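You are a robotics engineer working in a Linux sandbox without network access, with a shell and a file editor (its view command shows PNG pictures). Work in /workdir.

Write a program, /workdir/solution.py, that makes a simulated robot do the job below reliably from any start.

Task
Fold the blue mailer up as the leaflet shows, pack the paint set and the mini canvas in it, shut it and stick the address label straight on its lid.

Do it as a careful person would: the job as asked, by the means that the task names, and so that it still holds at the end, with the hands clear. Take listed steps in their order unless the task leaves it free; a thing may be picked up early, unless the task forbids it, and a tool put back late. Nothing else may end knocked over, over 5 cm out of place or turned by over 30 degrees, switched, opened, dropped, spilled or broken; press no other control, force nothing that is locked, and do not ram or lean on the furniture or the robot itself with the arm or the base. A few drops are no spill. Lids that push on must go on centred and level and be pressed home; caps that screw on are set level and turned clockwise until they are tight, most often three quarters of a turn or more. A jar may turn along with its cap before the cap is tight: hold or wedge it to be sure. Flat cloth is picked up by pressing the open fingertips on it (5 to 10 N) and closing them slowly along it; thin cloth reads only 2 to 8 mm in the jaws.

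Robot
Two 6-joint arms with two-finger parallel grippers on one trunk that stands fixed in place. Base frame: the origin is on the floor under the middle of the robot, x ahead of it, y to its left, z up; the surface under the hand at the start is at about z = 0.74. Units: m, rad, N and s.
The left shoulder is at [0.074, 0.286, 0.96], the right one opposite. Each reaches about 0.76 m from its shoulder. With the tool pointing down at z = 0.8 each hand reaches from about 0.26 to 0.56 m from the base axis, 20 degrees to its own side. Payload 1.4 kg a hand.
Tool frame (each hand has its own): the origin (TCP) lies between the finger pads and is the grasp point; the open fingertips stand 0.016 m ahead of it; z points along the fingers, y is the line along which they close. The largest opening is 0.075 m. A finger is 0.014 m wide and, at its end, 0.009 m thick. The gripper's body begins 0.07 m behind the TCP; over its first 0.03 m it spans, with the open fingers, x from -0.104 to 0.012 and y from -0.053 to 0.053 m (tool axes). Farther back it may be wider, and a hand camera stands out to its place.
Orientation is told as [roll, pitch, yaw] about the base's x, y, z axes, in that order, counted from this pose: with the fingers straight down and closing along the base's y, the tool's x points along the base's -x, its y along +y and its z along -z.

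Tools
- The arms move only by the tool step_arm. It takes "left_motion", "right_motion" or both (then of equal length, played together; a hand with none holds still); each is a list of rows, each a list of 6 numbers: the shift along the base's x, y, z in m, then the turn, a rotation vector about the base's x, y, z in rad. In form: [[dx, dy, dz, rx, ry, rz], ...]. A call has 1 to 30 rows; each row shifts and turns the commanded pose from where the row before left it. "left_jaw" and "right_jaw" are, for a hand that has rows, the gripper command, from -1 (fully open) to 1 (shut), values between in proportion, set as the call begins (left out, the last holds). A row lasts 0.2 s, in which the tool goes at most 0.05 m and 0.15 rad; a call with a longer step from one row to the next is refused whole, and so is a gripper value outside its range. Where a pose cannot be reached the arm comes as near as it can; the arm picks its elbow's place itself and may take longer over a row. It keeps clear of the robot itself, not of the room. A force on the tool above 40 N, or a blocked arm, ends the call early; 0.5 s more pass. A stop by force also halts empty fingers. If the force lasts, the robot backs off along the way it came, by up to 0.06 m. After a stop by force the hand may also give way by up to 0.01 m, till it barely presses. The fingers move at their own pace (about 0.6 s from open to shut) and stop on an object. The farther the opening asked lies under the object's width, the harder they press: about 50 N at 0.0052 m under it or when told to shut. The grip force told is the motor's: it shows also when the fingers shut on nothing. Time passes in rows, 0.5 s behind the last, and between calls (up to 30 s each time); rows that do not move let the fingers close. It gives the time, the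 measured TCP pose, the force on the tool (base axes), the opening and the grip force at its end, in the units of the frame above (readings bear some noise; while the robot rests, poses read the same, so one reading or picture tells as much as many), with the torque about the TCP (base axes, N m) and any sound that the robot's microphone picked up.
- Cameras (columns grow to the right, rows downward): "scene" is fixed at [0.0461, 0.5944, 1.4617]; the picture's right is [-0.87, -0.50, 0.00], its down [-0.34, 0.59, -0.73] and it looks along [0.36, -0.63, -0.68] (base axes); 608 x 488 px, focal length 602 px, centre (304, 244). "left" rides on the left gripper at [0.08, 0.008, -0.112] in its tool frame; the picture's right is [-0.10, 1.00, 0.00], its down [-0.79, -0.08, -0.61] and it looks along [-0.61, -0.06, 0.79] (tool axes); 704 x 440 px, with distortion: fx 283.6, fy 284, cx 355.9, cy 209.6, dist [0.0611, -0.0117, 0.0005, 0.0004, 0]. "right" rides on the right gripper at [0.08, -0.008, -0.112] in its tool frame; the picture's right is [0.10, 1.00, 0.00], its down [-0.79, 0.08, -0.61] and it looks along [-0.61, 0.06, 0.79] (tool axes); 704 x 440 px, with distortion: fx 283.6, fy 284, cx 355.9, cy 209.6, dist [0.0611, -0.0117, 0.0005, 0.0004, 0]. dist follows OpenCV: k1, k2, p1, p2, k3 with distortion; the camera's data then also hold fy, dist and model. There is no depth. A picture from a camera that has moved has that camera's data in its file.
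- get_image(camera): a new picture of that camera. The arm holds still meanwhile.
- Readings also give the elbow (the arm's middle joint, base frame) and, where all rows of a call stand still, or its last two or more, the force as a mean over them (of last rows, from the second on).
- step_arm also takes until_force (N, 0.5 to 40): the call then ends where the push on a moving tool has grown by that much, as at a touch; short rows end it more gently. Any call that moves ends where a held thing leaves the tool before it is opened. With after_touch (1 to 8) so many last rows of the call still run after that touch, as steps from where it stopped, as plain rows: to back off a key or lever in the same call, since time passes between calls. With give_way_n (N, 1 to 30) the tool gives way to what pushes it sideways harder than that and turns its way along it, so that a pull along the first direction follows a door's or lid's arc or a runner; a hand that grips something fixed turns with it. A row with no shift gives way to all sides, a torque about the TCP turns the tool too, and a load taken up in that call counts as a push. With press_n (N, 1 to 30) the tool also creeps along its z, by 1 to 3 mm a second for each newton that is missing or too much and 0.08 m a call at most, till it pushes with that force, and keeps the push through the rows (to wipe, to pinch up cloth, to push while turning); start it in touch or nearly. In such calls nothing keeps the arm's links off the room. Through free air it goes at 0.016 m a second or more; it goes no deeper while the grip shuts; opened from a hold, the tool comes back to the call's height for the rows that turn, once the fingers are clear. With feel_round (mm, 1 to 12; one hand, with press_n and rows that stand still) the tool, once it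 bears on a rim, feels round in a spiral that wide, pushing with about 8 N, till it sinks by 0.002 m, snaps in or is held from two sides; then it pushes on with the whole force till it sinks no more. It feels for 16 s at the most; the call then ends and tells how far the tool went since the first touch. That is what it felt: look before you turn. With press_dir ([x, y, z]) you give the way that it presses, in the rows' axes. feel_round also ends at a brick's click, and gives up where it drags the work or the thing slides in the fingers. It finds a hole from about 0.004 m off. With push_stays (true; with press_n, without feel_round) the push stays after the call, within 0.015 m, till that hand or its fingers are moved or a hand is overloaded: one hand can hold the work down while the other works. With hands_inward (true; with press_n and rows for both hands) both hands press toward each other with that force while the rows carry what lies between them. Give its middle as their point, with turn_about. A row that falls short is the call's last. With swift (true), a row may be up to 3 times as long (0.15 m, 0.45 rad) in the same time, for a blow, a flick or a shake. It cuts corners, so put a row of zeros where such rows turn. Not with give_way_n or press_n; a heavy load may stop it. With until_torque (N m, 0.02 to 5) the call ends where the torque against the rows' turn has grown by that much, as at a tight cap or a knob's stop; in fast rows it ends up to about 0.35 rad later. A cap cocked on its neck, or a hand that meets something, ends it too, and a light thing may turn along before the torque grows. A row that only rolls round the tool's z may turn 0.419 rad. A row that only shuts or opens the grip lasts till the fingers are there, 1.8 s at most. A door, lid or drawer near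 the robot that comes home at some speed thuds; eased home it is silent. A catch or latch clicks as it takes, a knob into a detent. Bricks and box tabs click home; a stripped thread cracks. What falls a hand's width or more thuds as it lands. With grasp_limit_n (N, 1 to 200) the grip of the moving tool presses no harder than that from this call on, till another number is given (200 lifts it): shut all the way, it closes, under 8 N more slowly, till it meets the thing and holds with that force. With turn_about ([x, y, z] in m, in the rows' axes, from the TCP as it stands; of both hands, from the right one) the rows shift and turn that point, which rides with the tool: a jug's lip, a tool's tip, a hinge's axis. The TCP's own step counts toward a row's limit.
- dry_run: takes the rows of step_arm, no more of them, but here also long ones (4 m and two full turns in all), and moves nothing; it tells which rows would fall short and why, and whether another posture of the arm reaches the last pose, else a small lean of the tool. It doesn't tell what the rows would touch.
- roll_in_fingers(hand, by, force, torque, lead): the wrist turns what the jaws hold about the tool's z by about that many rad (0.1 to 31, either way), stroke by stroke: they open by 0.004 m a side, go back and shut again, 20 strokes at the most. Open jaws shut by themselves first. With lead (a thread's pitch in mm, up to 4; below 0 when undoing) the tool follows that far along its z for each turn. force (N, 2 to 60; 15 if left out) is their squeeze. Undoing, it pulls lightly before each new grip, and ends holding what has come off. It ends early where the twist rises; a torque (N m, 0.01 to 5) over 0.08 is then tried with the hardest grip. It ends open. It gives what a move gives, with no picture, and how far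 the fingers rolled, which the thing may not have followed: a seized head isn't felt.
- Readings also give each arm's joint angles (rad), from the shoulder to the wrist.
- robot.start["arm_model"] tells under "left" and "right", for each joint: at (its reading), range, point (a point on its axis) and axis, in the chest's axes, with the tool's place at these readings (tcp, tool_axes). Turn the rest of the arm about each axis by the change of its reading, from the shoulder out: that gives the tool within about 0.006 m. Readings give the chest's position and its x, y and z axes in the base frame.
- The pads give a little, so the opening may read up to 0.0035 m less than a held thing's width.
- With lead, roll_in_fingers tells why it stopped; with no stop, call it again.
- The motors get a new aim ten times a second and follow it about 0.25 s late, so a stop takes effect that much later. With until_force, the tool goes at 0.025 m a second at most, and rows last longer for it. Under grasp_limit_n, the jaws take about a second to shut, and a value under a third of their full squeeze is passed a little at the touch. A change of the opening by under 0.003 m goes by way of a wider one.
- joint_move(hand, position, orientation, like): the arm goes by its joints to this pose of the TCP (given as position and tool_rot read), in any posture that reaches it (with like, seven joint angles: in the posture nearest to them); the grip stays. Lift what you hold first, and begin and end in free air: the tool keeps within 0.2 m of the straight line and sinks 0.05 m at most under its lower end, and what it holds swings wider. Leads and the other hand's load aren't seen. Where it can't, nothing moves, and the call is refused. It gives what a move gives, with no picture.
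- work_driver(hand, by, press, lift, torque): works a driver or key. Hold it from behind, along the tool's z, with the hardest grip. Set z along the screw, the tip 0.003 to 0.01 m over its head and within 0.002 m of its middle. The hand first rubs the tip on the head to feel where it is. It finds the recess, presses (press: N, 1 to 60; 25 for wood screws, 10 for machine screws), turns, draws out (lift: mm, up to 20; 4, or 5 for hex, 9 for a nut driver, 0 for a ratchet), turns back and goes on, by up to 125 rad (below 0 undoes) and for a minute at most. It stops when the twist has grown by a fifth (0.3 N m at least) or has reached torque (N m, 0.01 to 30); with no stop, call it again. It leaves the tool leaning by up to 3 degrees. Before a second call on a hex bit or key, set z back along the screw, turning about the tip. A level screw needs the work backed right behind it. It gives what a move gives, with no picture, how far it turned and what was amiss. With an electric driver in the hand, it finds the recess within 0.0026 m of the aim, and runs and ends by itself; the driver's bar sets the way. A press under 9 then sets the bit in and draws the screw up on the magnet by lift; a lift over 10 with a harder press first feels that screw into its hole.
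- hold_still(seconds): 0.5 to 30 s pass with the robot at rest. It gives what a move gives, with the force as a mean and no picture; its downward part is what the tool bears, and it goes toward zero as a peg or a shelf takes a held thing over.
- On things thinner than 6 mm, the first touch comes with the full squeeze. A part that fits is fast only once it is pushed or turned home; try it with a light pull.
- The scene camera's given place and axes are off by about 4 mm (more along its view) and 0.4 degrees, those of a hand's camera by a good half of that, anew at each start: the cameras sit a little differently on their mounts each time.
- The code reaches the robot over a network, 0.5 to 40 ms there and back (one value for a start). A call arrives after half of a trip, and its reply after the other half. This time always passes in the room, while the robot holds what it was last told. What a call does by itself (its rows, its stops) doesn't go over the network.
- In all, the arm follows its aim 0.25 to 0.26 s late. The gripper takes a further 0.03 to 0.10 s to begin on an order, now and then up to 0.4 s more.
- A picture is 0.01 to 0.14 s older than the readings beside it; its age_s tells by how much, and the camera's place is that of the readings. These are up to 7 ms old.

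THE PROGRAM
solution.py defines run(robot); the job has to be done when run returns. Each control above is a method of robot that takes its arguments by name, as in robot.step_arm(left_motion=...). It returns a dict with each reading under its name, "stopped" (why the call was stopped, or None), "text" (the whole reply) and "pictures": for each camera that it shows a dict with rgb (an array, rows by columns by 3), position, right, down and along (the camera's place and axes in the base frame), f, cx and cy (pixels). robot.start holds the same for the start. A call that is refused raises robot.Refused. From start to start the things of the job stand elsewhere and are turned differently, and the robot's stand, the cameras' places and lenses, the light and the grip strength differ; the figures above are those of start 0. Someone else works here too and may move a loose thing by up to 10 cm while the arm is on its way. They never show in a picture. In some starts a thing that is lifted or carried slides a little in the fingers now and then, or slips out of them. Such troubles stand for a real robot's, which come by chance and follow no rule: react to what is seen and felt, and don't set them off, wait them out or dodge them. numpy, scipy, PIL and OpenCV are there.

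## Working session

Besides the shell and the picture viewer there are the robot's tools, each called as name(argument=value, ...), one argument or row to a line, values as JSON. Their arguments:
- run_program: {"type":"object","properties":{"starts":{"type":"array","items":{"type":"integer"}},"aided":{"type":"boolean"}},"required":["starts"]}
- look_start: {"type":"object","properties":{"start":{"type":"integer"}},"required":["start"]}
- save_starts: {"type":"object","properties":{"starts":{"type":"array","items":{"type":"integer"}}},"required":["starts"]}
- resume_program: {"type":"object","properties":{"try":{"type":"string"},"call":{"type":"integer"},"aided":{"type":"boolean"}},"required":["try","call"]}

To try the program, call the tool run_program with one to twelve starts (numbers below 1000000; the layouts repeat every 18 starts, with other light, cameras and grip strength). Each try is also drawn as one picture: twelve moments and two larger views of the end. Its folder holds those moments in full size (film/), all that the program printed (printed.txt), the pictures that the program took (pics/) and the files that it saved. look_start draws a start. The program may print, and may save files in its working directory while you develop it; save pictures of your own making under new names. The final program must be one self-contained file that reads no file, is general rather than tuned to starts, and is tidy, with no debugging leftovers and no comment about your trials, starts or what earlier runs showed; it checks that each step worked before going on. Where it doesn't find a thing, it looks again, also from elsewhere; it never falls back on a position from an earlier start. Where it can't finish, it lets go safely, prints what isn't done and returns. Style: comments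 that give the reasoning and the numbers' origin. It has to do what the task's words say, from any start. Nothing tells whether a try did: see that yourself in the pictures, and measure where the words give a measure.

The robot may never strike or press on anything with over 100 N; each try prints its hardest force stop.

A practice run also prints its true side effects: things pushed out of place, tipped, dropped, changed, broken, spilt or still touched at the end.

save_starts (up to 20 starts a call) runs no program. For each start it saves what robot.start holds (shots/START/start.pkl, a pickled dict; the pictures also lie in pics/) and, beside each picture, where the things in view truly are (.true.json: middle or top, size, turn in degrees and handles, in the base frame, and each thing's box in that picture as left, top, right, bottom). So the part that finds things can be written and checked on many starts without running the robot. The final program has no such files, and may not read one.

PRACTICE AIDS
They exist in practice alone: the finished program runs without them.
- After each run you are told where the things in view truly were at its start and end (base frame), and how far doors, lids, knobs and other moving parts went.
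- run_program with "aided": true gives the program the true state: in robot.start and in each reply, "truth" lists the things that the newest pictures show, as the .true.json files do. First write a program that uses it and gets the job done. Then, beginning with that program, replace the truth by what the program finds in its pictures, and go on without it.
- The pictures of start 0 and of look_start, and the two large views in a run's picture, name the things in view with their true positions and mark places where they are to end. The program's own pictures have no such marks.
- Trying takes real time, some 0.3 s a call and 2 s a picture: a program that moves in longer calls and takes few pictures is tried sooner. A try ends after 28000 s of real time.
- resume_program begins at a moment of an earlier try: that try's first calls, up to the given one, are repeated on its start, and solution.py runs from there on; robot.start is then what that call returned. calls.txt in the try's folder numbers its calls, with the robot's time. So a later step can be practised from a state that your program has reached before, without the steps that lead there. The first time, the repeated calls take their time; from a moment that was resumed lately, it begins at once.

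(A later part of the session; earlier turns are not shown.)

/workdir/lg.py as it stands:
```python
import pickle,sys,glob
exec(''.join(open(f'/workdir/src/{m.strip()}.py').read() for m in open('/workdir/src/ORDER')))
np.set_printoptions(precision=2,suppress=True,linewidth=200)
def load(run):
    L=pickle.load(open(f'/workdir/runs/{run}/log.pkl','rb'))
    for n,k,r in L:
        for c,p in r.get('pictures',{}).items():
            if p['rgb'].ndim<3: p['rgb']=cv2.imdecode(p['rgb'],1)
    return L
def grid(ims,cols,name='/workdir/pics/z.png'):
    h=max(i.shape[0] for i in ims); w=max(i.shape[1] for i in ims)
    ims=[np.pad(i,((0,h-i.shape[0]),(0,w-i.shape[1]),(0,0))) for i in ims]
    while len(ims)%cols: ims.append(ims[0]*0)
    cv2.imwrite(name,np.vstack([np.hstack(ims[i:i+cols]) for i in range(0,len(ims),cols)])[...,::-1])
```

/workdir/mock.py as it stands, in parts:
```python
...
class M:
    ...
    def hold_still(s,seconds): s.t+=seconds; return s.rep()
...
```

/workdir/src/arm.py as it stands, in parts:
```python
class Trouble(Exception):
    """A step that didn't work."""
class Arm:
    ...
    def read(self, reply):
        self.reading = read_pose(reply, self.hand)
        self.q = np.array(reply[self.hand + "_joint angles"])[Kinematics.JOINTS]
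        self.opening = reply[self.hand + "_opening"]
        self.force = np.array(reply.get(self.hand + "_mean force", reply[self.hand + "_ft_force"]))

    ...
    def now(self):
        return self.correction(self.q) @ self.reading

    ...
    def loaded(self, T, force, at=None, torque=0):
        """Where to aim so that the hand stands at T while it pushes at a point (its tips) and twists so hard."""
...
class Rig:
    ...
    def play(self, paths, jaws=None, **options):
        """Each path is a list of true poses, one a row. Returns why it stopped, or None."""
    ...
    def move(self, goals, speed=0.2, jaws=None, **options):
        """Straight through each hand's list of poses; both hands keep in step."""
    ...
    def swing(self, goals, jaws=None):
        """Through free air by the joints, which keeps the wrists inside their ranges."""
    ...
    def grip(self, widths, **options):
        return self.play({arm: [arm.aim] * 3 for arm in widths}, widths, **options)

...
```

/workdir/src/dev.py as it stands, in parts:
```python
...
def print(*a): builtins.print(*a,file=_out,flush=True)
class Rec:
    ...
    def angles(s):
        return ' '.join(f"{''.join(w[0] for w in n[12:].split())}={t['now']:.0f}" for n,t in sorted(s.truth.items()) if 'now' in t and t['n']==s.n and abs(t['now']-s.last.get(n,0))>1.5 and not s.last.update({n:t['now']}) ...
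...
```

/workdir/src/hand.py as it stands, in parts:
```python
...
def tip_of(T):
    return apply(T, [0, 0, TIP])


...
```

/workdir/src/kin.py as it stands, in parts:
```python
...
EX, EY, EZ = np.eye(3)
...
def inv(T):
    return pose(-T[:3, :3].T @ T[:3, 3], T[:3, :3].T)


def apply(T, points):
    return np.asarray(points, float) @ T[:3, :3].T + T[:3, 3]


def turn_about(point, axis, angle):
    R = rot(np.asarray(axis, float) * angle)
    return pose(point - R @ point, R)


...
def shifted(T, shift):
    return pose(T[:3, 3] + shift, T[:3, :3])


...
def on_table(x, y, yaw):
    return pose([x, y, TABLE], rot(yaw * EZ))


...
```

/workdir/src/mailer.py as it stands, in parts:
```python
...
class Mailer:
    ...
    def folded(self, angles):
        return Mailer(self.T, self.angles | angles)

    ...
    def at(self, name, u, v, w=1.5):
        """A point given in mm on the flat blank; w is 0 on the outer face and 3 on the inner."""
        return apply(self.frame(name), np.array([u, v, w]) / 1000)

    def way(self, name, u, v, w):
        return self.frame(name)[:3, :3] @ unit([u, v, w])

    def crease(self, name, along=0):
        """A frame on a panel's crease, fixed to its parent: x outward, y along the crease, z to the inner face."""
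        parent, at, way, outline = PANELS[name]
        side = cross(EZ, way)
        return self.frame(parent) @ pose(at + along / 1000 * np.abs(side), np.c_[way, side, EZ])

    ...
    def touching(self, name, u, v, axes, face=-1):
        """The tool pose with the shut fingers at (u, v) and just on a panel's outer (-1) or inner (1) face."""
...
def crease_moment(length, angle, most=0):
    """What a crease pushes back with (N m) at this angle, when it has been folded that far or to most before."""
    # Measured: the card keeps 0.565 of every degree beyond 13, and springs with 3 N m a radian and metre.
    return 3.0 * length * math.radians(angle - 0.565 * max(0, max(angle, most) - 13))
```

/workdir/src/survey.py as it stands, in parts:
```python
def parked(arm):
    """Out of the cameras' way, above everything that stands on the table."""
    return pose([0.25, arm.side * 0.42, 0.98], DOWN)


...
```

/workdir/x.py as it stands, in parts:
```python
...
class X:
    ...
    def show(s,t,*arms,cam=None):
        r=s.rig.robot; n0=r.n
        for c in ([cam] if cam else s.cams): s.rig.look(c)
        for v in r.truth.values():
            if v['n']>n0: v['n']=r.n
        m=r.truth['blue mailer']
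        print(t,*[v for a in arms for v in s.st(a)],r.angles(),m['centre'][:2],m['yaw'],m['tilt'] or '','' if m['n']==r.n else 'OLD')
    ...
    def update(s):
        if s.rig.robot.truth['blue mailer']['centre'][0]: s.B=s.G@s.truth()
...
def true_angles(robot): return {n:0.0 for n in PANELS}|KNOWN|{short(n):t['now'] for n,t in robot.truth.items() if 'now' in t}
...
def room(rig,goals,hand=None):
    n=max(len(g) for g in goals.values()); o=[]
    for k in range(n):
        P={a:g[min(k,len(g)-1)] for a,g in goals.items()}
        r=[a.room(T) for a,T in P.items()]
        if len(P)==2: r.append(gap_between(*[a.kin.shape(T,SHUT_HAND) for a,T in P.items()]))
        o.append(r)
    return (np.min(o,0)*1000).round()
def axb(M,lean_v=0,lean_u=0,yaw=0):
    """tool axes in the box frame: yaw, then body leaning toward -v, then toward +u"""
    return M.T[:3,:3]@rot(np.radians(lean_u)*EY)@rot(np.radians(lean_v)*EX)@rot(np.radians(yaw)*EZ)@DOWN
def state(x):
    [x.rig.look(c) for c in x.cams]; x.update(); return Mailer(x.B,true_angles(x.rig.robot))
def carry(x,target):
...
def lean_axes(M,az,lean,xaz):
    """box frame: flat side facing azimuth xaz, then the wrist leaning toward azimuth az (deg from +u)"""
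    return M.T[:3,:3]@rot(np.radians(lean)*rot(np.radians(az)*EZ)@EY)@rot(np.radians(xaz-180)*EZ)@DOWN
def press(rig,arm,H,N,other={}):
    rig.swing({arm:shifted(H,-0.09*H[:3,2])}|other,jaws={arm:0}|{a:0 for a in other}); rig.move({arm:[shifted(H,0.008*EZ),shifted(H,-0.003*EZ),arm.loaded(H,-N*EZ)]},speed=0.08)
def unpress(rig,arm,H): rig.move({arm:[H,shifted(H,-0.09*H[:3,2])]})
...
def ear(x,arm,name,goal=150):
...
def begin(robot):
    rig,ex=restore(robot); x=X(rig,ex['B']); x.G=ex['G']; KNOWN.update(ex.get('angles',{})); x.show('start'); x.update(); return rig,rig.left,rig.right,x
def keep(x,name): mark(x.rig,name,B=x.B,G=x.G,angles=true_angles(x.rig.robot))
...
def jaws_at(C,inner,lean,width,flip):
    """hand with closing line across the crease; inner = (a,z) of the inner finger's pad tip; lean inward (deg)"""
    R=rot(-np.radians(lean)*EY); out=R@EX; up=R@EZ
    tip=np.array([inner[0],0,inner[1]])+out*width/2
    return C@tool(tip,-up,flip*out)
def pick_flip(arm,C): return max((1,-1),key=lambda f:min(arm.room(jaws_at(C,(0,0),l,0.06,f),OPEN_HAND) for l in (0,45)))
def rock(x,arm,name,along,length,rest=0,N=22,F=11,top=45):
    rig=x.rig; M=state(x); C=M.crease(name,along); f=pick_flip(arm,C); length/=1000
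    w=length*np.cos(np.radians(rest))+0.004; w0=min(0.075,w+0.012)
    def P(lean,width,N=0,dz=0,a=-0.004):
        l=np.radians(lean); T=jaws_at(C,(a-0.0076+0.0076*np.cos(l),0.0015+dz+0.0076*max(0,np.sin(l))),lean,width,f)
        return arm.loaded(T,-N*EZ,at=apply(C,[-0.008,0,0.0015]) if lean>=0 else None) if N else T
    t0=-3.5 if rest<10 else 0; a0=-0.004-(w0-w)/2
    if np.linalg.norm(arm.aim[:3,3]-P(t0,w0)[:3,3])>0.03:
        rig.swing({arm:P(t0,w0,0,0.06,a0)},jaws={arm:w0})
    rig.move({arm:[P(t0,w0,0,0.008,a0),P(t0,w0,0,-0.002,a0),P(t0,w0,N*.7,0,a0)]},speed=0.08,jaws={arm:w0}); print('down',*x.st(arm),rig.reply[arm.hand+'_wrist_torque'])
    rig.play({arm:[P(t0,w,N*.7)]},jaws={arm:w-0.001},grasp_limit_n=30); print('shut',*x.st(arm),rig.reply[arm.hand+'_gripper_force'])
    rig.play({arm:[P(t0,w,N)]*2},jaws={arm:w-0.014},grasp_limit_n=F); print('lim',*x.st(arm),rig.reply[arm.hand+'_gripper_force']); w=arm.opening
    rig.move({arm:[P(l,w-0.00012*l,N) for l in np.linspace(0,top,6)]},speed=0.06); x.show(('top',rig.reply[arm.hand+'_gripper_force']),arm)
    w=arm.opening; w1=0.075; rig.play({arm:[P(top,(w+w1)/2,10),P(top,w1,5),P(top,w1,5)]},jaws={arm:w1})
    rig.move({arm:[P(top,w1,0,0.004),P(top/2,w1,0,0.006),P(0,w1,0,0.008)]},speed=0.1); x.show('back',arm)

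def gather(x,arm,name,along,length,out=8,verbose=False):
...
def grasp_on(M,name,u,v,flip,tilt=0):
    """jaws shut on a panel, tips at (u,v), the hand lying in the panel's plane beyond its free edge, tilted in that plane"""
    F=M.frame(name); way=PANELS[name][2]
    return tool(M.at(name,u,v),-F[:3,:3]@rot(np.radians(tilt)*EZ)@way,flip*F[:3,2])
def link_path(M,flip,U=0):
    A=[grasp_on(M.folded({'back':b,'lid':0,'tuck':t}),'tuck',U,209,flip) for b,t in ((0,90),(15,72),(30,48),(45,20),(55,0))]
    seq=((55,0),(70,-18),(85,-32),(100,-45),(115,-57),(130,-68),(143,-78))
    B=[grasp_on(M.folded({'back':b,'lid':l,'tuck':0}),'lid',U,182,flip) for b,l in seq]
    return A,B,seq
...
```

```bash
cd /workdir && ls runs | tail -8; ls runs/046_start10 runs/046_start10/film; cat runs/046_start10/out.txt | tail -30; ls start0/pics; cat shots/10/pics/*scene.true.json | head -c 3000
```

```text
039_start10
040_start10
041_start10
042_start10
043_start10
044_start10
045_start10
046_start10
runs/046_start10:
calls.txt
film
film.png
log.pkl
marks.pkl
out.txt
pics
printed.txt
solution.py

runs/046_start10/film:
00_133s.png
01_133s.png
02_145s.png
03_158s.png
04_169s.png
05_177s.png
06_184s.png
07_194s.png
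08_202s.png
09_206s.png
10_214s.png
11_221s.png
shut [ -3.  230.6  -2. ] [ 1. -2. 22.] 55.7 1.9
lim [ -6.4 231.7  -5. ] [ 2. -0. 29.] 53.4 9.3
('top', 8.5) [ -3.3 215.3  17.7] [ 3.  2. 24.] 49.2 tf=50 [0.341, -0.105] -24.0  
back [ -0.9 237.9   9.6] [ 0. -0. -1.] 75.0 tf=21 [0.34, -0.106] -24.0  
down [ -2.7 226.6  -0.9] [ 3.  1. 22.] 65.7 [-0.51, 0.28, 0.03]
shut [ -2.5 225.1  -0.8] [ 2.  0. 22.] 53.7 12.3
lim [ -5.2 226.6  -3.4] [ 6. -1. 29.] 53.7 12.3
('top', 7.4) [ -2.8 211.3  16.2] [ 2.  0. 24.] 45.3 tf=71 [0.341, -0.105] -24.0  
back [ -1.4 237.1   9.6] [ 1.  0. -1.] 74.9 tf=33 [0.341, -0.105] -24.0  
gathered [-10.  203.2   2.1] [ 2.  3. 26.] 2.2 tf=90 [0.336, -0.102] -24.0  
[41. 36.  3.]
A [ -7.1 203.6   3.8] [-0. -1. -0.] 2.2 fw=78 [0.335, -0.101] -23.0  
A [ -7.2 199.2  41.8] [-1. -0. -4.] 2.2 bw=10 l=7 tf=70 [0.335, -0.101] -23.0  
A [ -6.2 185.2  78.5] [-5. -2. -5.] 2.2 bw=23 l=10 tf=46 [0.336, -0.1] -23.0  
A [ -6.5 164.5 109.5] [11. -2. -5.] 2.2 bw=38 l=8 tf=20 [0.336, -0.099] -23.0  
A [ -6.3 149.1 123.5] [-4. -2. -6.] 2.2 bw=46 tf=4 [0.336, -0.099] -23.0  
== mark m 188
slid [ -1.6 136.4 107.5] [-1.  3.  2.] 10.4 tf=13 [0.336, -0.099] -23.0  
gripped [ -1.8 135.2 108.4] [3. 4. 3.] 3.0 l=10 tf=2 [0.336, -0.099] -23.0  
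(55, 0, None) [ -2.1 123.5 117.6] [-2.  6.  1.] 3.1 [-19.3 -13.3   1.2] [ 0. -1. 20.] 0.0 bw=56 l=1 tf=-3 [0.336, -0.099] -23.0  
(70, -18, None) [ -3.2 107.4 118.8] [ 0. 12. 16.] 3.3 [-19.3 -13.5   1.1] [-1.  1. 21.] 0.0 bw=79 l=-26 [0.336, -0.099] -23.0  
(85, -32, None) [ -3.2  84.7 113.5] [-4.  4. 10.] 3.0 [-19.3 -13.4   1.2] [-1. -0. 21.] 0.0 bw=107 l=-58 tf=2 [0.336, -0.099] -23.0  
(100, -45, None) [ -3.   70.5 112.2] [-4.  2.  6.] 3.0 [-19.3 -13.4   1.2] [ 1. -1. 20.] 0.0 bw=118 l=-66 [0.336, -0.099] -23.0  
(115, -57, None) [ -2.7  54.7 108.8] [-5.  3.  7.] 2.6 [-19.3 -13.4   1.1] [-1.  2. 21.] 0.0 bw=131 l=-74 [0.336, -0.099] -23.0  
(130, -68, None) [ -2.9  40.1 103.2] [ 3.  4. 11.] 2.6 [-19.3 -13.5   1.1] [-1.  0. 20.] 0.0 bw=142 lbe=-14 l=-81 rbe=-14 tf=0 [0.336, -0.099] -23.0  
(143, -78, None) [-3.8 27.7 91.1] [-5.  6. 14.] 2.2 [-19.2 -13.4   1.1] [-1.  0. 21.] 0.0 bw=152 lbe=-45 l=-87 rbe=-45 [0.336, -0.099] -23.0  
held [-3.8 27.7 91.1] [-5.  6. 14.] 2.2 bw=156 lbe=-61 l=-91 rbe=-61 [0.336, -0.099] -23.0  
back [ -1.  104.6 114. ] [ 8. -0.  0.] 2.2 bw=85 l=-36 rbe=-32 [0.337, -0.099] -24.0  
up l=-43 tf=13 [0.337, -0.099] -24.0  
== mark c 227
000_left.json
000_left.png
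000_right.json
000_right.png
000_scene.json
000_scene.png
{"time_s": 0.0, "things": [{"name": "blue mailer", "centre": [0.41, -0.138, 0.742], "size": [0.176, 0.098, 0.003], "yaw": -11.0, "tilt": 0, "foot_top_z": [0.74, 0.743], "box": [230, 232, 326, 291]}, {"name": "paint set", "centre": [0.496, -0.4, 0.749], "size": [0.11, 0.038, 0.018], "yaw": 36.0, "tilt": 0, "foot_top_z": [0.74, 0.758], "box": [247, 159, 295, 185]}, {"name": "blue mailer inside", "top": [0.411, -0.134, 0.743], "size": [0.132, 0.071], "yaw": -11.0}, {"name": "mini canvas", "centre": [0.255, -0.41, 0.748], "size": [0.076, 0.051, 0.017], "yaw": 147.0, "tilt": 0, "foot_top_z": [0.74, 0.757], "box": [353, 172, 376, 198]}, {"name": "address label", "centre": [0.353, 0.245, 0.815], "size": [0.054, 0.07, 0.0], "yaw": -90.0, "tilt": 0, "foot_top_z": [0.815, 0.816], "box": [224, 404, 280, 449]}, {"name": "blue mailer left back ear", "centre": [0.32, -0.042, 0.742], "handles": [[0.304, -0.043, 0.742]], "moves": "turns", "axis": [0.19, 0.98, 0.0], "pivot": [0.342, -0.044, 0.742], "now": -0.0, "shut_open": [90.0, 0.0], "box": [297, 291, 328, 315]}, {"name": "blue mailer left front ear", "centre": [0.291, -0.193, 0.742], "handles": [[0.276, -0.187, 0.742]], "moves": "turns", "axis": [0.19, 0.98, 0.0], "pivot": [0.311, -0.2, 0.742], "now": -0.0, "shut_open": [90.0, 0.0], "box": [339, 239, 353, 261]}, {"name": "blue mailer left lid wing", "centre": [0.343, 0.033, 0.742], "handles": [[0.325, 0.046, 0.742]], "moves": "turns", "axis": [0.19, 0.98, 0.0], "pivot": [0.364, 0.028, 0.742], "now": -0.0, "shut_open": [90.0, 0.0], "box": [273, 313, 308, 351]}, {"name": "blue mailer left wall top", "centre": [0.262, -0.109, 0.742], "moves": "turns", "axis": [0.19, 0.98, 0.0], "pivot": [0.265, -0.11, 0.742], "now": -0.0, "shut_open":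 [90.0, 0.0], "box": [339, 265, 357, 300]}, {"name": "blue mailer left inner wall", "centre": [0.23, -0.103, 0.742], "handles": [[0.21, -0.099, 0.742]], "moves": "turns", "axis": [0.19, 0.98, 0.0], "pivot": [0.259, -0.109, 0.742], "now": -0.0, "shut_open": [90.0, 0.0], "box": [342, 266, 384, 309]}, {"name": "blue mailer left outer wall", "centre": [0.294, -0.116, 0.742], "moves": "turns", "axis": [0.19, 0.98, 0.0], "pivot": [0.323, -0.121, 0.742], "now": -0.0, "shut_open": [90.0, 0.0], "box": [310, 259, 356, 301]}, {"name": "blue mailer front wall", "centre": [0.395, -0.215, 0.742], "moves": "turns", "axis": [-0.98, 0.19, 0.0], "pivot": [0.401, -0.186, 0.742], "now": -0.0, "shut_open": [90.0, 0.0], "box": [254, 215, 313, 251]}, {"name": "blue mailer back wall", "centre": [0.425, -0.061, 0.742], "moves": "turns", "axis": [0.98, -0.19, 0.0], "pivot": [0.419, -0.09, 0.742], "now": -0.0, "shut_open": [90.0, 0.0], "box": [217, 264, 309, 313]}, {"name": "blue mailer lid", "centre": [0.44, 0.014, 0.742], "moves": "turns", "axis": [0.98, -0.19, 0.0], "pivot": [0.431, -0.032, 0.742], "now": -0.0, "shut_open": [90.0, 0.0], "box": [196, 286, 292, 352]}, {"name": "blue mailer tuck flap", "centre": [0.454, 0.086, 0.742], "handles": [[0.457, 0.10
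```

View /workdir/runs/046_start10/film.png

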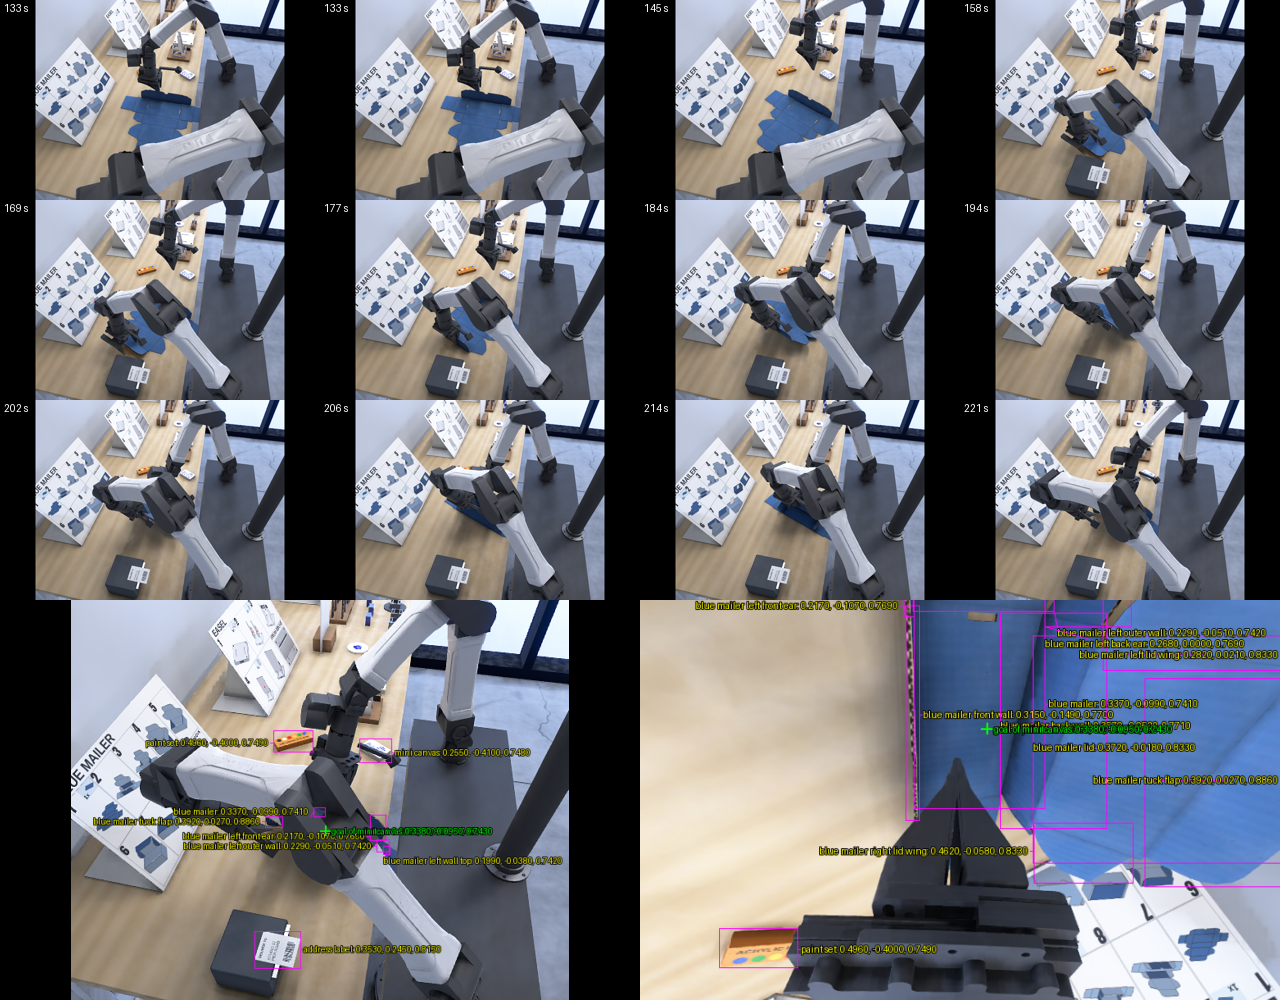

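View /workdir/start0/pics/000_scene.png

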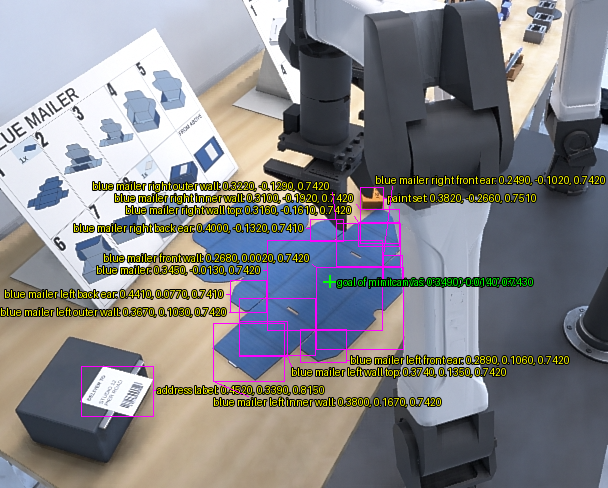

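```bash
cd /workdir && cat > e34.py <<'E'
def main(robot):
    rig,L,R,x=begin(robot)
    carry(x,on_table(0.33,-0.10,np.radians(-90)))
    rig.swing({L:parked(L),R:parked(R)}); x.show('parked'); x.update(); keep(x,'d')
    M=state(x)
    H=M.touching(('outer',-1),-115,0,lean_axes(M,180,15,0),1); press(rig,L,H,18)
    x.cams=['scene','right']
    ear(x,R,('back ear',1)); ear(x,R,('front ear',1))
    unpress(rig,L,H); x.show('done'); x.update(); keep(x,'e')
E
./b e34 046_start10 c
```

```text
resume 046_start10 227
```

resume_program(
  try="046_start10",
  call=227,
  aided=true,
)

```text
start 10: the program ran to its end; ended at 234 s after 14 calls; force stops 0; side effects: none; picture: runs/047_start10/film.png
truly, at the start (base frame, m): blue mailer middle [0.41, -0.138, 0.742], turned -11.0 degrees; paint set middle [0.496, -0.4, 0.749], turned 36.0 degrees; blue mailer inside top [0.411, -0.134, 0.743], turned -11.0 degrees; mini canvas middle [0.255, -0.41, 0.748], turned 147.0 degrees; address label middle [0.353, 0.245, 0.815], turned -90.0 degrees; blue mailer left back ear middle [0.32, -0.042, 0.742], turned to -0.0 degrees (shut 90.0, open 0.0); blue mailer left front ear middle [0.291, -0.193, 0.742], turned to -0.0 degrees (shut 90.0, open 0.0); blue mailer left lid wing middle [0.343, 0.033, 0.742], turned to -0.0 degrees (shut 90.0, open 0.0); blue mailer left wall top middle [0.262, -0.109, 0.742], turned to -0.0 degrees (shut 90.0, open 0.0); blue mailer left inner wall middle [0.23, -0.103, 0.742], turned to -0.0 degrees (shut 90.0, open 0.0); blue mailer left outer wall middle [0.294, -0.116, 0.742], turned to -0.0 degrees (shut 90.0, open 0.0); blue mailer front wall middle [0.395, -0.215, 0.742], turned to -0.0 degrees (shut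 90.0, open 0.0); blue mailer back wall middle [0.425, -0.061, 0.742], turned to -0.0 degrees (shut 90.0, open 0.0); blue mailer lid middle [0.44, 0.014, 0.742], turned to -0.0 degrees (shut 90.0, open 0.0); blue mailer tuck flap middle [0.454, 0.086, 0.742], turned to 0.0 degrees (shut 90.0, open 0.0); blue mailer right front ear middle [0.499, -0.234, 0.742], turned to -0.0 degrees (shut 90.0, open 0.0)
truly, at the end (base frame, m): blue mailer middle [0.327, -0.101, 0.741], turned -90.0 degrees; paint set middle [0.496, -0.4, 0.749], turned 36.0 degrees; blue mailer inside top [0.331, -0.101, 0.743], turned -90.0 degrees; mini canvas middle [0.255, -0.41, 0.748], turned 147.0 degrees; easel cheek middle [0.331, -0.558, 0.827], turned -90.0 degrees; easel cheek middle [0.331, -0.6, 0.827], turned -90.0 degrees; blue mailer right inner wall middle [0.329, -0.284, 0.743], turned to -0.0 degrees (shut 90.0, open 0.0); easel parts holder middle [0.33, -0.6, 0.749], turned -90.0 degrees; blue mailer right front ear middle [0.271, -0.208, 0.768], turned to -1.0 degrees (shut 90.0, open 0.0); blue mailer right wall top middle [0.328, -0.252, 0.742], turned to 0.0 degrees (shut 90.0, open 0.0); label feeder middle [0.401, 0.245, 0.777], turned -90.0 degrees; cross bar middle [0.33, -0.642, 0.764], turned 0.0 degrees; blue mailer right outer wall middle [0.328, -0.219, 0.742], turned to 0.6 degrees (shut 90.0, open 0.0); blue mailer right back ear middle [0.404, -0.207, 0.747], turned to 0.6 degrees (shut 90.0, open 0.0); blue mailer right lid wing middle [0.458, -0.199, 0.794], turned to 0.8 degrees (shut 90.0, open 0.0); blue mailer front wall middle [0.27, -0.101, 0.769], turned to 73.3 degrees (shut 90.0, open 0.0)
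truly, parts that move: blue mailer left back ear turns from 90 (shut) to 0 (open) degrees: -0 at the start, -0 to 0.5 on the way, 0.5 at the end; blue mailer left front ear turns from 90 (shut) to 0 (open) degrees: -0 at the start, -1.1 to -0 on the way, -1 at the end; blue mailer left lid wing turns from 90 (shut) to 0 (open) degrees: -0 at the start, -0 to 0.7 on the way, 0.7 at the end; blue mailer left wall top turns from 90 (shut) to 0 (open) degrees: -0 at the start, -0.1 to -0 on the way, -0.1 at the end; blue mailer left inner wall turns from 90 (shut) to 0 (open) degrees: -0 at the start, -0.1 to -0 on the way, -0.1 at the end; blue mailer left outer wall turns from 90 (shut) to 0 (open) degrees: -0 at the start, -0 to 1 on the way, 0.5 at the end; blue mailer front wall turns from 90 (shut) to 0 (open) degrees: -0 at the start, -0 to 80.1 on the way, 73.3 at the end; blue mailer back wall turns from 90 (shut) to 0 (open) degrees: -0 at the start, -0.3 to 48.8 on the way, 11.3 at the end
EXC
```

```bash
cd /workdir && ./o
```

```text
## runs/047_start10
anchor left [  5.95   4.8  -17.91]
start bw=12 fw=74 l=49 tf=-4 [0.337, -0.099] -24.0  
('carried', 'right', (35, 1, 20), 11)  [0.327, -0.101] -90.0  
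parked  [0.327, -0.101] -90.0  
== mark d 240
Traceback (most recent call last):
  File "solution.py", line 845, in run
    try: main(rec)
         ~~~~^^^^^
  File "solution.py", line 1029, in main
    H=M.touching(('outer',-1),-115,0,lean_axes(M,180,15,0),1); press(rig,L,H,18)
                                                               ~~~~~^^^^^^^^^^^^
  File "solution.py", line 917, in press
    rig.swing({arm:shifted(H,-0.09*H[:3,2])}|other,jaws={arm:0}|{a:0 for a in other}); rig.move({arm:[shifted(H,0.008*EZ),shifted(H,-0.003*EZ),arm.loaded(H,-N*EZ)]},speed=0.08)
    ~~~~~~~~~^^^^^^^^^^^^^^^^^^^^^^^^^^^^^^^^^^^^^^^^^^^^^^^^^^^^^^^^^^^^^^^^^^^^^^^^
  File "solution.py", line 442, in swing
    raise Trouble(f"the {arm.hand} hand can't reach {np.round(target[:3, 3], 3)}")
<run_path>.Trouble: the left hand can't reach [0.33 0.04 0.84]
```

```bash
cd /workdir && head -3 runs/046_start10/calls.txt; grep -n -i -E "stop|force" runs/046_start10/calls.txt | head; python3 - <<'E'
exec(open('lg.py').read())
L=load('046_start10')
for n,k,r in L:
    if r.get('stopped'): print(r['n'],n,r['stopped'],r['text'][:600])
print(L[0][2]['t'])
E
head -20 runs/046_start10/out.txt; cat runs/046_start10/printed.txt
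```

```text
1 3.6 s step_arm
2 3.6 s get_image
3 7.5 s step_arm
167 step_arm stopped in row 3 (left hand): the force on the tool passed its limit at 40 N (the readings are from after the stop); the commanded pose is now the measured one t: 177.0
left_position: [0.4128, 0.08, 0.7591]
left_tool_rot: [-0.036, 0.009, -0.389]
left_ft_force: [3.5, -2.8, 4.3]
left_mean force: [3.32, 1.8, 26.14]
left_wrist_torque: [-0.23, -0.2, 0.01]
left_opening: 0.0022
left_gripper_force: 58.6
left_joint angles: [0.527, 0.951, 0.0, 1.328, 0.864, 1.534, 0.138]
left_elbow: [0.2639, 0.1801, 1.1125]
right_position: [0.3205, -0.274, 0.8996]
right_tool_rot: [0.136, 0.037, -0.442]
right_ft_force: [-0.5, 0.2, -0.8]
right_mean force: [0.02, 0.36, -0.16]
right_wrist_torque: [-0.02, 0.0, 0.0]
right_opening: 0.0
right_gripper_force: 38.9
right_joint angles: [-
133.4
start fw=80 [0.34, -0.137] -1.0  
carry room [84.]
carried [  1.1 -33.5  95.9] [ 2.  1. -2.] 30.6  [0.34, -0.108] -24.0  
  aim err [ 0.2   0.4  -1.03] err [3.22 0.2 ]
== mark t 132
down [ -2.8 229.5  -1.8] [ 1. -3. 22.] 67.3 [0.64, -0.25, -0.03]
shut [ -3.  230.6  -2. ] [ 1. -2. 22.] 55.7 1.9
lim [ -6.4 231.7  -5. ] [ 2. -0. 29.] 53.4 9.3
('top', 8.5) [ -3.3 215.3  17.7] [ 3.  2. 24.] 49.2 tf=50 [0.341, -0.105] -24.0  
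back [ -0.9 237.9   9.6] [ 0. -0. -1.] 75.0 tf=21 [0.34, -0.106] -24.0  
down [ -2.7 226.6  -0.9] [ 3.  1. 22.] 65.7 [-0.51, 0.28, 0.03]
shut [ -2.5 225.1  -0.8] [ 2.  0. 22.] 53.7 12.3
lim [ -5.2 226.6  -3.4] [ 6. -1. 29.] 53.7 12.3
('top', 7.4) [ -2.8 211.3  16.2] [ 2.  0. 24.] 45.3 tf=71 [0.341, -0.105] -24.0  
back [ -1.4 237.1   9.6] [ 1.  0. -1.] 74.9 tf=33 [0.341, -0.105] -24.0  
gathered [-10.  203.2   2.1] [ 2.  3. 26.] 2.2 tf=90 [0.336, -0.102] -24.0  
[41. 36.  3.]
A [ -7.1 203.6   3.8] [-0. -1. -0.] 2.2 fw=78 [0.335, -0.101] -23.0  
A [ -7.2 199.2  41.8] [-1. -0. -4.] 2.2 bw=10 l=7 tf=70 [0.335, -0.101] -23.0  
A [ -6.2 185.2  78.5] [-5. -2. -5.] 2.2 bw=23 l=10 tf=46 [0.336, -0.1] -23.0  
```

```bash
cd /workdir && cat >> x.py <<'E'
def link_angles(M,T,depth=0.0738):
    """back wall and lid angles from where the fingertips that hold the lid are"""
    p=apply(inv(M.crease('back')),tip_of(T)); d=np.hypot(p[0],p[2]); a=0.0592
    l=np.arccos(np.clip((d*d-a*a-depth**2)/(2*a*depth),-1,1))
    return np.degrees([np.arctan2(p[2],p[0])+np.arctan2(depth*np.sin(l),a+depth*np.cos(l)),-l])
def backwall(x,L,R,goal=141):
    rig=x.rig; robot=rig.robot
    for k in range(2):
        rock(x,L,'tuck',0,52.3,rest=true_angles(robot)['tuck'],top=42,N=18)
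    C,f=gather(x,L,'tuck',0,52.3); rig.move({L:jaws_at(C,(-0.0015,0.004),0,0.003,f)}); rig.grip({L:0},grasp_limit_n=200); x.show('gathered',L)
    assert true_angles(robot)['tuck']>60
    M=state(x); f=max((1,-1),key=lambda f:link_path(M,f)[0][0][:3,1]@L.now()[:3,1]); A,Bp,seq=link_path(M,f)
    H=M.touching('floor',-20,-10,axb(M,20),1); print(room(rig,{L:A+Bp,R:[H]}))
    rig.swing({R:shifted(H,-0.08*H[:3,2])}); rig.move({R:[shifted(H,0.008*EZ),shifted(H,-0.003*EZ),R.loaded(H,-16*EZ)]},speed=0.08)
    rig.move({L:A},speed=0.1); x.show('A',L)
    rig.grip({L:0.010}); rig.move({L:Bp[0]},speed=0.06); rig.grip({L:0}); x.show('gripped',L)
    G=lambda b: grasp_on(M.folded({'back':b,'lid':np.interp(b,*np.array(seq+((160,-92),)).T),'tuck':0}),'lid',0,182,f)
    def ld(b,k=1):
        l=np.interp(b,*np.array(seq).T)
        m=M.folded({'back':b,'lid':l}); Mb=crease_moment(0.17,b); Ml=crease_moment(0.157,-l) if l<-13 else 0.008*-l
        n=(Mb+Ml)/0.059; ax=min(25,n/max(0.3,np.sin(np.radians(-l))))*min(1,-l/30)
        sh=(n-ax*np.sin(np.radians(-l)))/np.cos(np.radians(l)) if l>-60 else 0
        F=k*(ax*m.way('lid',0,-1,0)+sh*m.way('lid',0,0,1))
        return L.loaded(G(b),F,at=m.at('lid',0,108.2),torque=k*m.way('lid',-1,0,0)*Ml)
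    b=120; rig.move({L:[ld(b,0.7) for b in (70,85,100,110,120)]},speed=0.06)
    for k in range(5):
        est=link_angles(M,L.now()); x.show((b,est),L)
        if est[0]>goal-2: break
        b+=0.8*(goal-est[0]); rig.move({L:[ld(b,0.7)]*2},speed=0.06)
    robot.hold_still(seconds=5); x.show(('held',link_angles(M,L.now())),L)
    rig.move({L:[G(b) for b in (130,110,90)]},speed=0.08)
    rig.grip({L:0.02}); rig.move({L:shifted(L.aim,-0.10*L.aim[:3,2])}); rig.move({R:[H,shifted(H,-0.09*H[:3,2])]}); x.show('up'); x.update()
E
cat > e34.py <<'E'
def main(robot):
    rig,L,R,x=begin(robot)
    carry(x,on_table(0.34,-0.105,np.radians(-25)))
    x.cams=['scene','left']; rig.swing({R:parked(R)},jaws={R:0})
    backwall(x,L,R); keep(x,'c')
    carry(x,on_table(0.33,-0.10,np.radians(-90)))
    rig.swing({L:parked(L),R:parked(R)}); x.show('parked'); x.update(); keep(x,'d')
E
sed -i "s/; print('down',\*x.st(arm),rig.reply\[arm.hand+'_wrist_torque'\])//; s/; print('shut',\*x.st(arm),rig.reply\[arm.hand+'_gripper_force'\])//; s/; print('lim',\*x.st(arm),rig.reply\[arm.hand+'_gripper_force'\])//" x.py
./b e34 043_start10 b
```

```text
resume 043_start10 122
```

resume_program(
  try="043_start10",
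  call=122,
  aided=true,
)

```text
start 10: the program ran to its end; ended at 199 s after 67 calls; force stops 1, the hardest at 40 N; side effects: post mailer is still touched; post mailer lid is still touched; post mailer flap is still touched; picture: runs/048_start10/film.png
truly, at the start (base frame, m): blue mailer middle [0.41, -0.138, 0.742], turned -11.0 degrees; paint set middle [0.496, -0.4, 0.749], turned 36.0 degrees; blue mailer inside top [0.411, -0.134, 0.743], turned -11.0 degrees; mini canvas middle [0.255, -0.41, 0.748], turned 147.0 degrees; address label middle [0.353, 0.245, 0.815], turned -90.0 degrees; blue mailer left back ear middle [0.32, -0.042, 0.742], turned to -0.0 degrees (shut 90.0, open 0.0); blue mailer left front ear middle [0.291, -0.193, 0.742], turned to -0.0 degrees (shut 90.0, open 0.0); blue mailer left lid wing middle [0.343, 0.033, 0.742], turned to -0.0 degrees (shut 90.0, open 0.0); blue mailer left wall top middle [0.262, -0.109, 0.742], turned to -0.0 degrees (shut 90.0, open 0.0); blue mailer left inner wall middle [0.23, -0.103, 0.742], turned to -0.0 degrees (shut 90.0, open 0.0); blue mailer left outer wall middle [0.294, -0.116, 0.742], turned to -0.0 degrees (shut 90.0, open 0.0); blue mailer front wall middle [0.395, -0.215, 0.742], turned to -0.0 degrees (shut 90.0, open 0.0); blue mailer back wall middle [0.425, -0.061, 0.742], turned to -0.0 degrees (shut 90.0, open 0.0); blue mailer lid middle [0.44, 0.014, 0.742], turned to -0.0 degrees (shut 90.0, open 0.0); blue mailer tuck flap middle [0.454, 0.086, 0.742], turned to 0.0 degrees (shut 90.0, open 0.0); blue mailer right front ear middle [0.499, -0.234, 0.742], turned to -0.0 degrees (shut 90.0, open 0.0)
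truly, at the end (base frame, m): blue mailer middle [0.331, -0.121, 0.741], turned -24.0 degrees; paint set middle [0.496, -0.4, 0.749], turned 36.0 degrees; blue mailer inside top [0.332, -0.117, 0.743], turned -24.0 degrees; mini canvas middle [0.255, -0.41, 0.748], turned 147.0 degrees; address label middle [0.353, 0.245, 0.815], turned -90.0 degrees; blue mailer tuck flap middle [0.373, -0.027, 0.861], turned to -19.1 degrees (shut 90.0, open 0.0); blue mailer lid middle [0.373, -0.027, 0.789], turned to 96.8 degrees (shut 90.0, open 0.0); blue mailer front wall middle [0.308, -0.17, 0.77], turned to 79.4 degrees (shut 90.0, open 0.0); blue mailer back wall middle [0.363, -0.049, 0.741], turned to -0.1 degrees (shut 90.0, open 0.0); blue mailer left front ear middle [0.211, -0.127, 0.769], turned to -1.1 degrees (shut 90.0, open 0.0); blue mailer left outer wall middle [0.223, -0.072, 0.742], turned to 0.4 degrees (shut 90.0, open 0.0); blue mailer left lid wing middle [0.283, 0.013, 0.788], turned to 0.2 degrees (shut 90.0, open 0.0); blue mailer right lid wing middle [0.462, -0.068, 0.788], turned to 0.5 degrees (shut 90.0, open 0.0); blue mailer left back ear middle [0.265, -0.007, 0.742], turned to 0.3 degrees (shut 90.0, open 0.0); blue mailer right front ear middle [0.405, -0.214, 0.769], turned to -1.1 degrees (shut 90.0, open 0.0); blue mailer right outer wall middle [0.438, -0.169, 0.742], turned to 0.3 degrees (shut 90.0, open 0.0)
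truly, parts that move: blue mailer left back ear turns from 90 (shut) to 0 (open) degrees: -0 at the start, -0 to 0.3 on the way, 0.3 at the end; blue mailer left front ear turns from 90 (shut) to 0 (open) degrees: -0 at the start, -1.1 to -0 on the way, -1.1 at the end; blue mailer left lid wing turns from 90 (shut) to 0 (open) degrees: -0 at the start, -0 to 0.2 on the way, 0.2 at the end; blue mailer left wall top turns from 90 (shut) to 0 (open) degrees: -0 at the start, -0.1 to -0 on the way, -0.1 at the end; blue mailer left inner wall turns from 90 (shut) to 0 (open) degrees: -0 at the start, -0 to -0 on the way, -0 at the end; blue mailer left outer wall turns from 90 (shut) to 0 (open) degrees: -0 at the start, -0 to 0.4 on the way, 0.4 at the end; blue mailer front wall turns from 90 (shut) to 0 (open) degrees: -0 at the start, -0 to 80.1 on the way, 79.4 at the end; blue mailer back wall turns from 90 (shut) to 0 (open) degrees: -0 at the start, -0.1 to 45.4 on the way, -0.1 at the end
EXC
```

```bash
cd /workdir && ./o
```

```text
## runs/048_start10
start fw=80 [0.34, -0.137] -1.0  
('carried', 'right', (35, 1, 0), 11)  [0.337, -0.11] -25.0  
('top', 0.1) [ -1.8 221.4  23.4] [-1.  0.  2.] 42.2 tf=19 [0.335, -0.108] -25.0  
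back [  0.2 233.5   5.2] [ 6. -1. -2.] 75.0  [0.332, -0.113] -25.0  
('top', 7.7) [ -1.9 211.4  16.9] [ 6. -2. 22.] 44.8 tf=71 [0.332, -0.113] -25.0  
back [  0.1 232.9   5.6] [ 8. -0. -3.] 74.7 tf=33 [0.331, -0.114] -25.0  
gathered [ -0.1 199.    2.9] [-2.  1.  2.] 2.2 tf=88 [0.333, -0.117] -24.0  
[42. 33.  5.]
A [  0.2 144.7 122.7] [ 2.  3. -0.] 2.2 bw=45 l=9 tf=2 [0.334, -0.116] -24.0  
gripped [ -0.5 133.  102.8] [2. 7. 3.] 2.6 bw=37 l=22 tf=-2 [0.334, -0.116] -24.0  
(120, array([104.33, -85.45])) [ -1.9 104.2  82.7] [-3. 19.  6.] 3.7 bw=5 l=77 tf=-8 [0.331, -0.121] -24.0  
(np.float64(149.33853965649834), array([ 126.09, -105.04])) [-2.5 83.  75.8] [-0. 16. 18.] 6.0 bw=-0 l=97 tf=-19 [0.331, -0.121] -24.0  
Traceback (most recent call last):
  File "solution.py", line 845, in run
    try: main(rec)
         ~~~~^^^^^
  File "solution.py", line 1060, in main
    backwall(x,L,R); keep(x,'c')
    ~~~~~~~~^^^^^^^
  File "solution.py", line 1052, in backwall
    b+=0.8*(goal-est[0]); rig.move({L:[ld(b,0.7)]*2},speed=0.06)
                          ~~~~~~~~^^^^^^^^^^^^^^^^^^^^^^^^^^^^^^
  File "solution.py", line 434, in move
    return self.play(paths, jaws, **options)
           ~~~~~~~~~^^^^^^^^^^^^^^^^^^^^^^^^
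  File "solution.py", line 420, in play
    raise Trouble(next(l for l in reply["text"].splitlines() if "out of reach" in l))
<run_path>.Trouble: left hand out of reach, approached as far as the arm can: row 1 (row 1: the arm would meet the other arm; short by 0.008 m and 0.052 rad)
```

```bash
cd /workdir && cat > fs.py <<'E'
exec(open('lg.py').read())
L=load(sys.argv[1])
for i,(n,k,r) in enumerate(L):
    if r.get('stopped'):
        for n,k,r in L[max(1,i-3):i+2]:
            if n!='step_arm': continue
            h='left' if 'left_motion' in k else 'right'
            print(r['n'],h,len(k[h+'_motion']),{a:(round(b,2) if isinstance(b,float) else b) for a,b in k.items() if 'motion' not in a},np.sum(k[h+'_motion'],0)[:3]*1000,r[h+'_ft_force'],r[h+'_opening'],r[h+'_gripper_force'],r[h+'_position'],(r['stopped'] or '')[:70])
E
python3 fs.py 048_start10;  python3 fs.py 046_start10
```

```text
137 left 6 {'left_jaw': -0.82} [ -4.16   6.11 -73.24] [1.8, -2.8, 18.8] 0.0677 0.2 [0.4313, 0.0951, 0.7561] 
138 left 1 {'left_jaw': -0.47, 'grasp_limit_n': 30} [0.02 0.   0.36] [-0.9, -0.7, 18.1] 0.0554 3.7 [0.4312, 0.0959, 0.7558] 
139 left 2 {'left_jaw': -0.13, 'grasp_limit_n': 11} [-1.7   2.82 -5.67] [4.6, -1.9, 23.9] 0.0513 10.6 [0.4293, 0.0975, 0.7539] 
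140 left 6 {} [-20.57 -47.04   1.96] [-0.7, 0.8, 1.8] 0.0422 0.1 [0.4192, 0.0806, 0.7723] stopped in row 6 (left hand): the force on the tool passed its limit a
164 left 2 {'left_jaw': 0.43, 'grasp_limit_n': 20} [-2.28 -5.21  0.09] [4.8, 1.7, 23.0] 0.0433 15.8 [0.4241, 0.095, 0.7572] 
165 left 2 {'left_jaw': 0.67, 'grasp_limit_n': 20} [-2.28 -5.21  0.1 ] [4.5, 3.8, 22.3] 0.043 17.6 [0.4235, 0.0935, 0.7575] 
166 left 2 {'left_jaw': 1.0, 'grasp_limit_n': 20} [-1.04 -2.38  0.05] [6.3, 3.6, 22.2] 0.043 16.5 [0.423, 0.0933, 0.7575] 
167 left 3 {'left_jaw': 1.0, 'grasp_limit_n': 200} [0. 0. 0.] [3.5, -2.8, 4.3] 0.0022 58.6 [0.4128, 0.08, 0.7591] stopped in row 3 (left hand): the force on the tool passed its limit a
```

```bash
cd /workdir && python3 - <<'E'
s=open('x.py').read()
i=s.index('def link_angles'); s=s[:i]+'''def raise_flap(x,arm,name,along,length,N=20,F=11,top=42):
    """rock until the jaws can shut on the flap"""
    rig=x.rig; M=state(x); C=M.crease(name,along); f=pick_flip(arm,C); length/=1000
    def P(lean,width,N=0,dz=0,a=-0.004):
        l=np.radians(lean); T=jaws_at(C,(a-0.0076+0.0076*np.cos(l),0.0015+dz+0.0076*max(0,np.sin(l))),lean,width,f)
        return arm.loaded(T,-N*EZ,at=apply(C,[-0.008,0,0.0015]) if lean>=0 else None) if N else T
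    rest=M.angles[name]
    for stroke in range(5):
        w=length*np.cos(np.radians(rest))+0.004; w0=min(0.075,w+0.012); t0=-3.5 if rest<10 else 0; a0=-0.004-(w0-w)/2
        if stroke==0: rig.swing({arm:P(t0,w0,0,0.06,a0)},jaws={arm:w0})
        rig.move({arm:[P(t0,w0,0,0.008,a0),P(t0,w0,0,-0.002,a0),P(t0,w0,N*.7,0,a0)]},speed=0.08,jaws={arm:w0})
        rig.play({arm:[P(t0,w,N*.7)]},jaws={arm:w-0.001},grasp_limit_n=30)
        while True:
            ask=max(0,w-0.012); rig.play({arm:[P(t0,(w+ask)/2 if rest>25 else w,N*.8)]*2},jaws={arm:ask},grasp_limit_n=F if rest<25 else 16); w=arm.opening
            if w>ask+0.006 or ask==0: break
        print('   w',round(w*1000,1),'rest',round(rest),arm.force)
        if w<0.006: rig.move({arm:jaws_at(C,(-0.0015,0.003),0,0.003,f)}); return C,f
        s=rig.move({arm:[P(l,w-0.00012*l,N) for l in np.linspace(0,top,6)]},speed=0.06); x.show(('top',s,rig.reply[arm.hand+'_gripper_force']),arm)
        held=arm.opening>ask+0.003; w=arm.opening; w1=0.075; rig.play({arm:[P(top,(w+w1)/2,10),P(top,w1,5),P(top,w1,5)]},jaws={arm:w1})
        rig.move({arm:[P(top,w1,0,0.004),P(top/2,w1,0,0.006),P(0,w1,0,0.008)]},speed=0.1); x.show('back',arm)
        M=state(x); C=M.crease(name,along); rest=M.angles[name]
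    raise Trouble('flap')
def link_angles(M,T,depth=0.0738):
    """back wall and lid angles from where the fingertips that hold the lid are"""
    p=apply(inv(M.crease('back')),tip_of(T)); d=np.hypot(p[0],p[2]); a=0.0592
    l=np.arccos(np.clip((d*d-a*a-depth**2)/(2*a*depth),-1,1))
    return np.degrees([np.arctan2(p[2],p[0])+np.arctan2(depth*np.sin(l),a+depth*np.cos(l)),-l])
def backwall(x,L,R,goal=141):
    rig=x.rig; robot=rig.robot
    C,f=raise_flap(x,L,'tuck',0,52.3); rig.grip({L:0},grasp_limit_n=200); x.show('gathered',L)
    M=state(x); f=max((1,-1),key=lambda f:link_path(M,f)[0][0][:3,1]@L.now()[:3,1]); A,Bp,seq=link_path(M,f)
    H=M.touching('floor',-20,-14,axb(M,25),1); print(room(rig,{L:A+Bp,R:[H]}))
    rig.swing({R:shifted(H,-0.08*H[:3,2])}); rig.move({R:[shifted(H,0.008*EZ),shifted(H,-0.003*EZ),R.loaded(H,-16*EZ)]},speed=0.08)
    rig.move({L:A},speed=0.1); x.show('A',L)
    rig.grip({L:0.008}); rig.move({L:Bp[0]},speed=0.06); rig.grip({L:0}); x.show('gripped',L)
    depth=np.linalg.norm(apply(inv(M.crease('back')),tip_of(L.now()))[[0,2]])-0.0592+0.001; V=108.2+1000*depth; print('V',V)
    lid=lambda b: np.interp(b,*np.array(seq+((160,-92),)).T)
    def G(b,l=None,bias=0):
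        m=M.folded({'back':b,'lid':lid(b) if l is None else l,'tuck':0}); return turn_about(m.at('lid',0,V+10),m.way('lid',-1,0,0),np.radians(bias))@grasp_on(m,'lid',0,V,f)
    def ld(b,k=0.7,bias=0):
        l=lid(b); m=M.folded({'back':b,'lid':l}); Mb=crease_moment(0.17,b); Ml=crease_moment(0.157,-l) if l<-13 else 0.008*-l
        n=(Mb+Ml)/0.059; ax=min(25,n/max(0.3,np.sin(np.radians(-l))))*min(1,-l/30)
        sh=(n-ax*np.sin(np.radians(-l)))/np.cos(np.radians(l)) if l>-60 else 0
        F=k*(ax*m.way('lid',0,-1,0)+sh*m.way('lid',0,0,1))
        return L.loaded(G(b,bias=bias),F,at=m.at('lid',0,108.2),torque=k*m.way('lid',-1,0,0)*Ml)
    rig.move({L:[shifted(G(55),-0.004*G(55)[:3,2]),shifted(G(55,bias=22),-0.004*G(55)[:3,2])]},speed=0.08); x.show('bias',L)
    rig.move({L:[ld(70,bias=15),ld(85,bias=8)]},speed=0.06); x.show('85',L)
    b=120; rig.move({L:[ld(b) for b in (100,110,120)]},speed=0.06)
    for k in range(5):
        est=link_angles(M,L.now(),depth); x.show((b,est),L)
        if est[0]>goal-2: break
        b+=0.8*(goal-est[0]); rig.move({L:[ld(b)]*2},speed=0.06)
    robot.hold_still(seconds=5); x.show(('held',link_angles(M,L.now(),depth)),L)
    rig.move({L:[G(b) for b in (130,110,90)]},speed=0.08)
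    rig.grip({L:0.02}); rig.move({L:shifted(L.aim,-0.10*L.aim[:3,2])}); rig.move({R:[H,shifted(H,-0.09*H[:3,2])]}); x.show('up'); x.update()
'''
open('x.py','w').write(s)
E
./b e34 043_start10 b
```

```text
resume 043_start10 122
```

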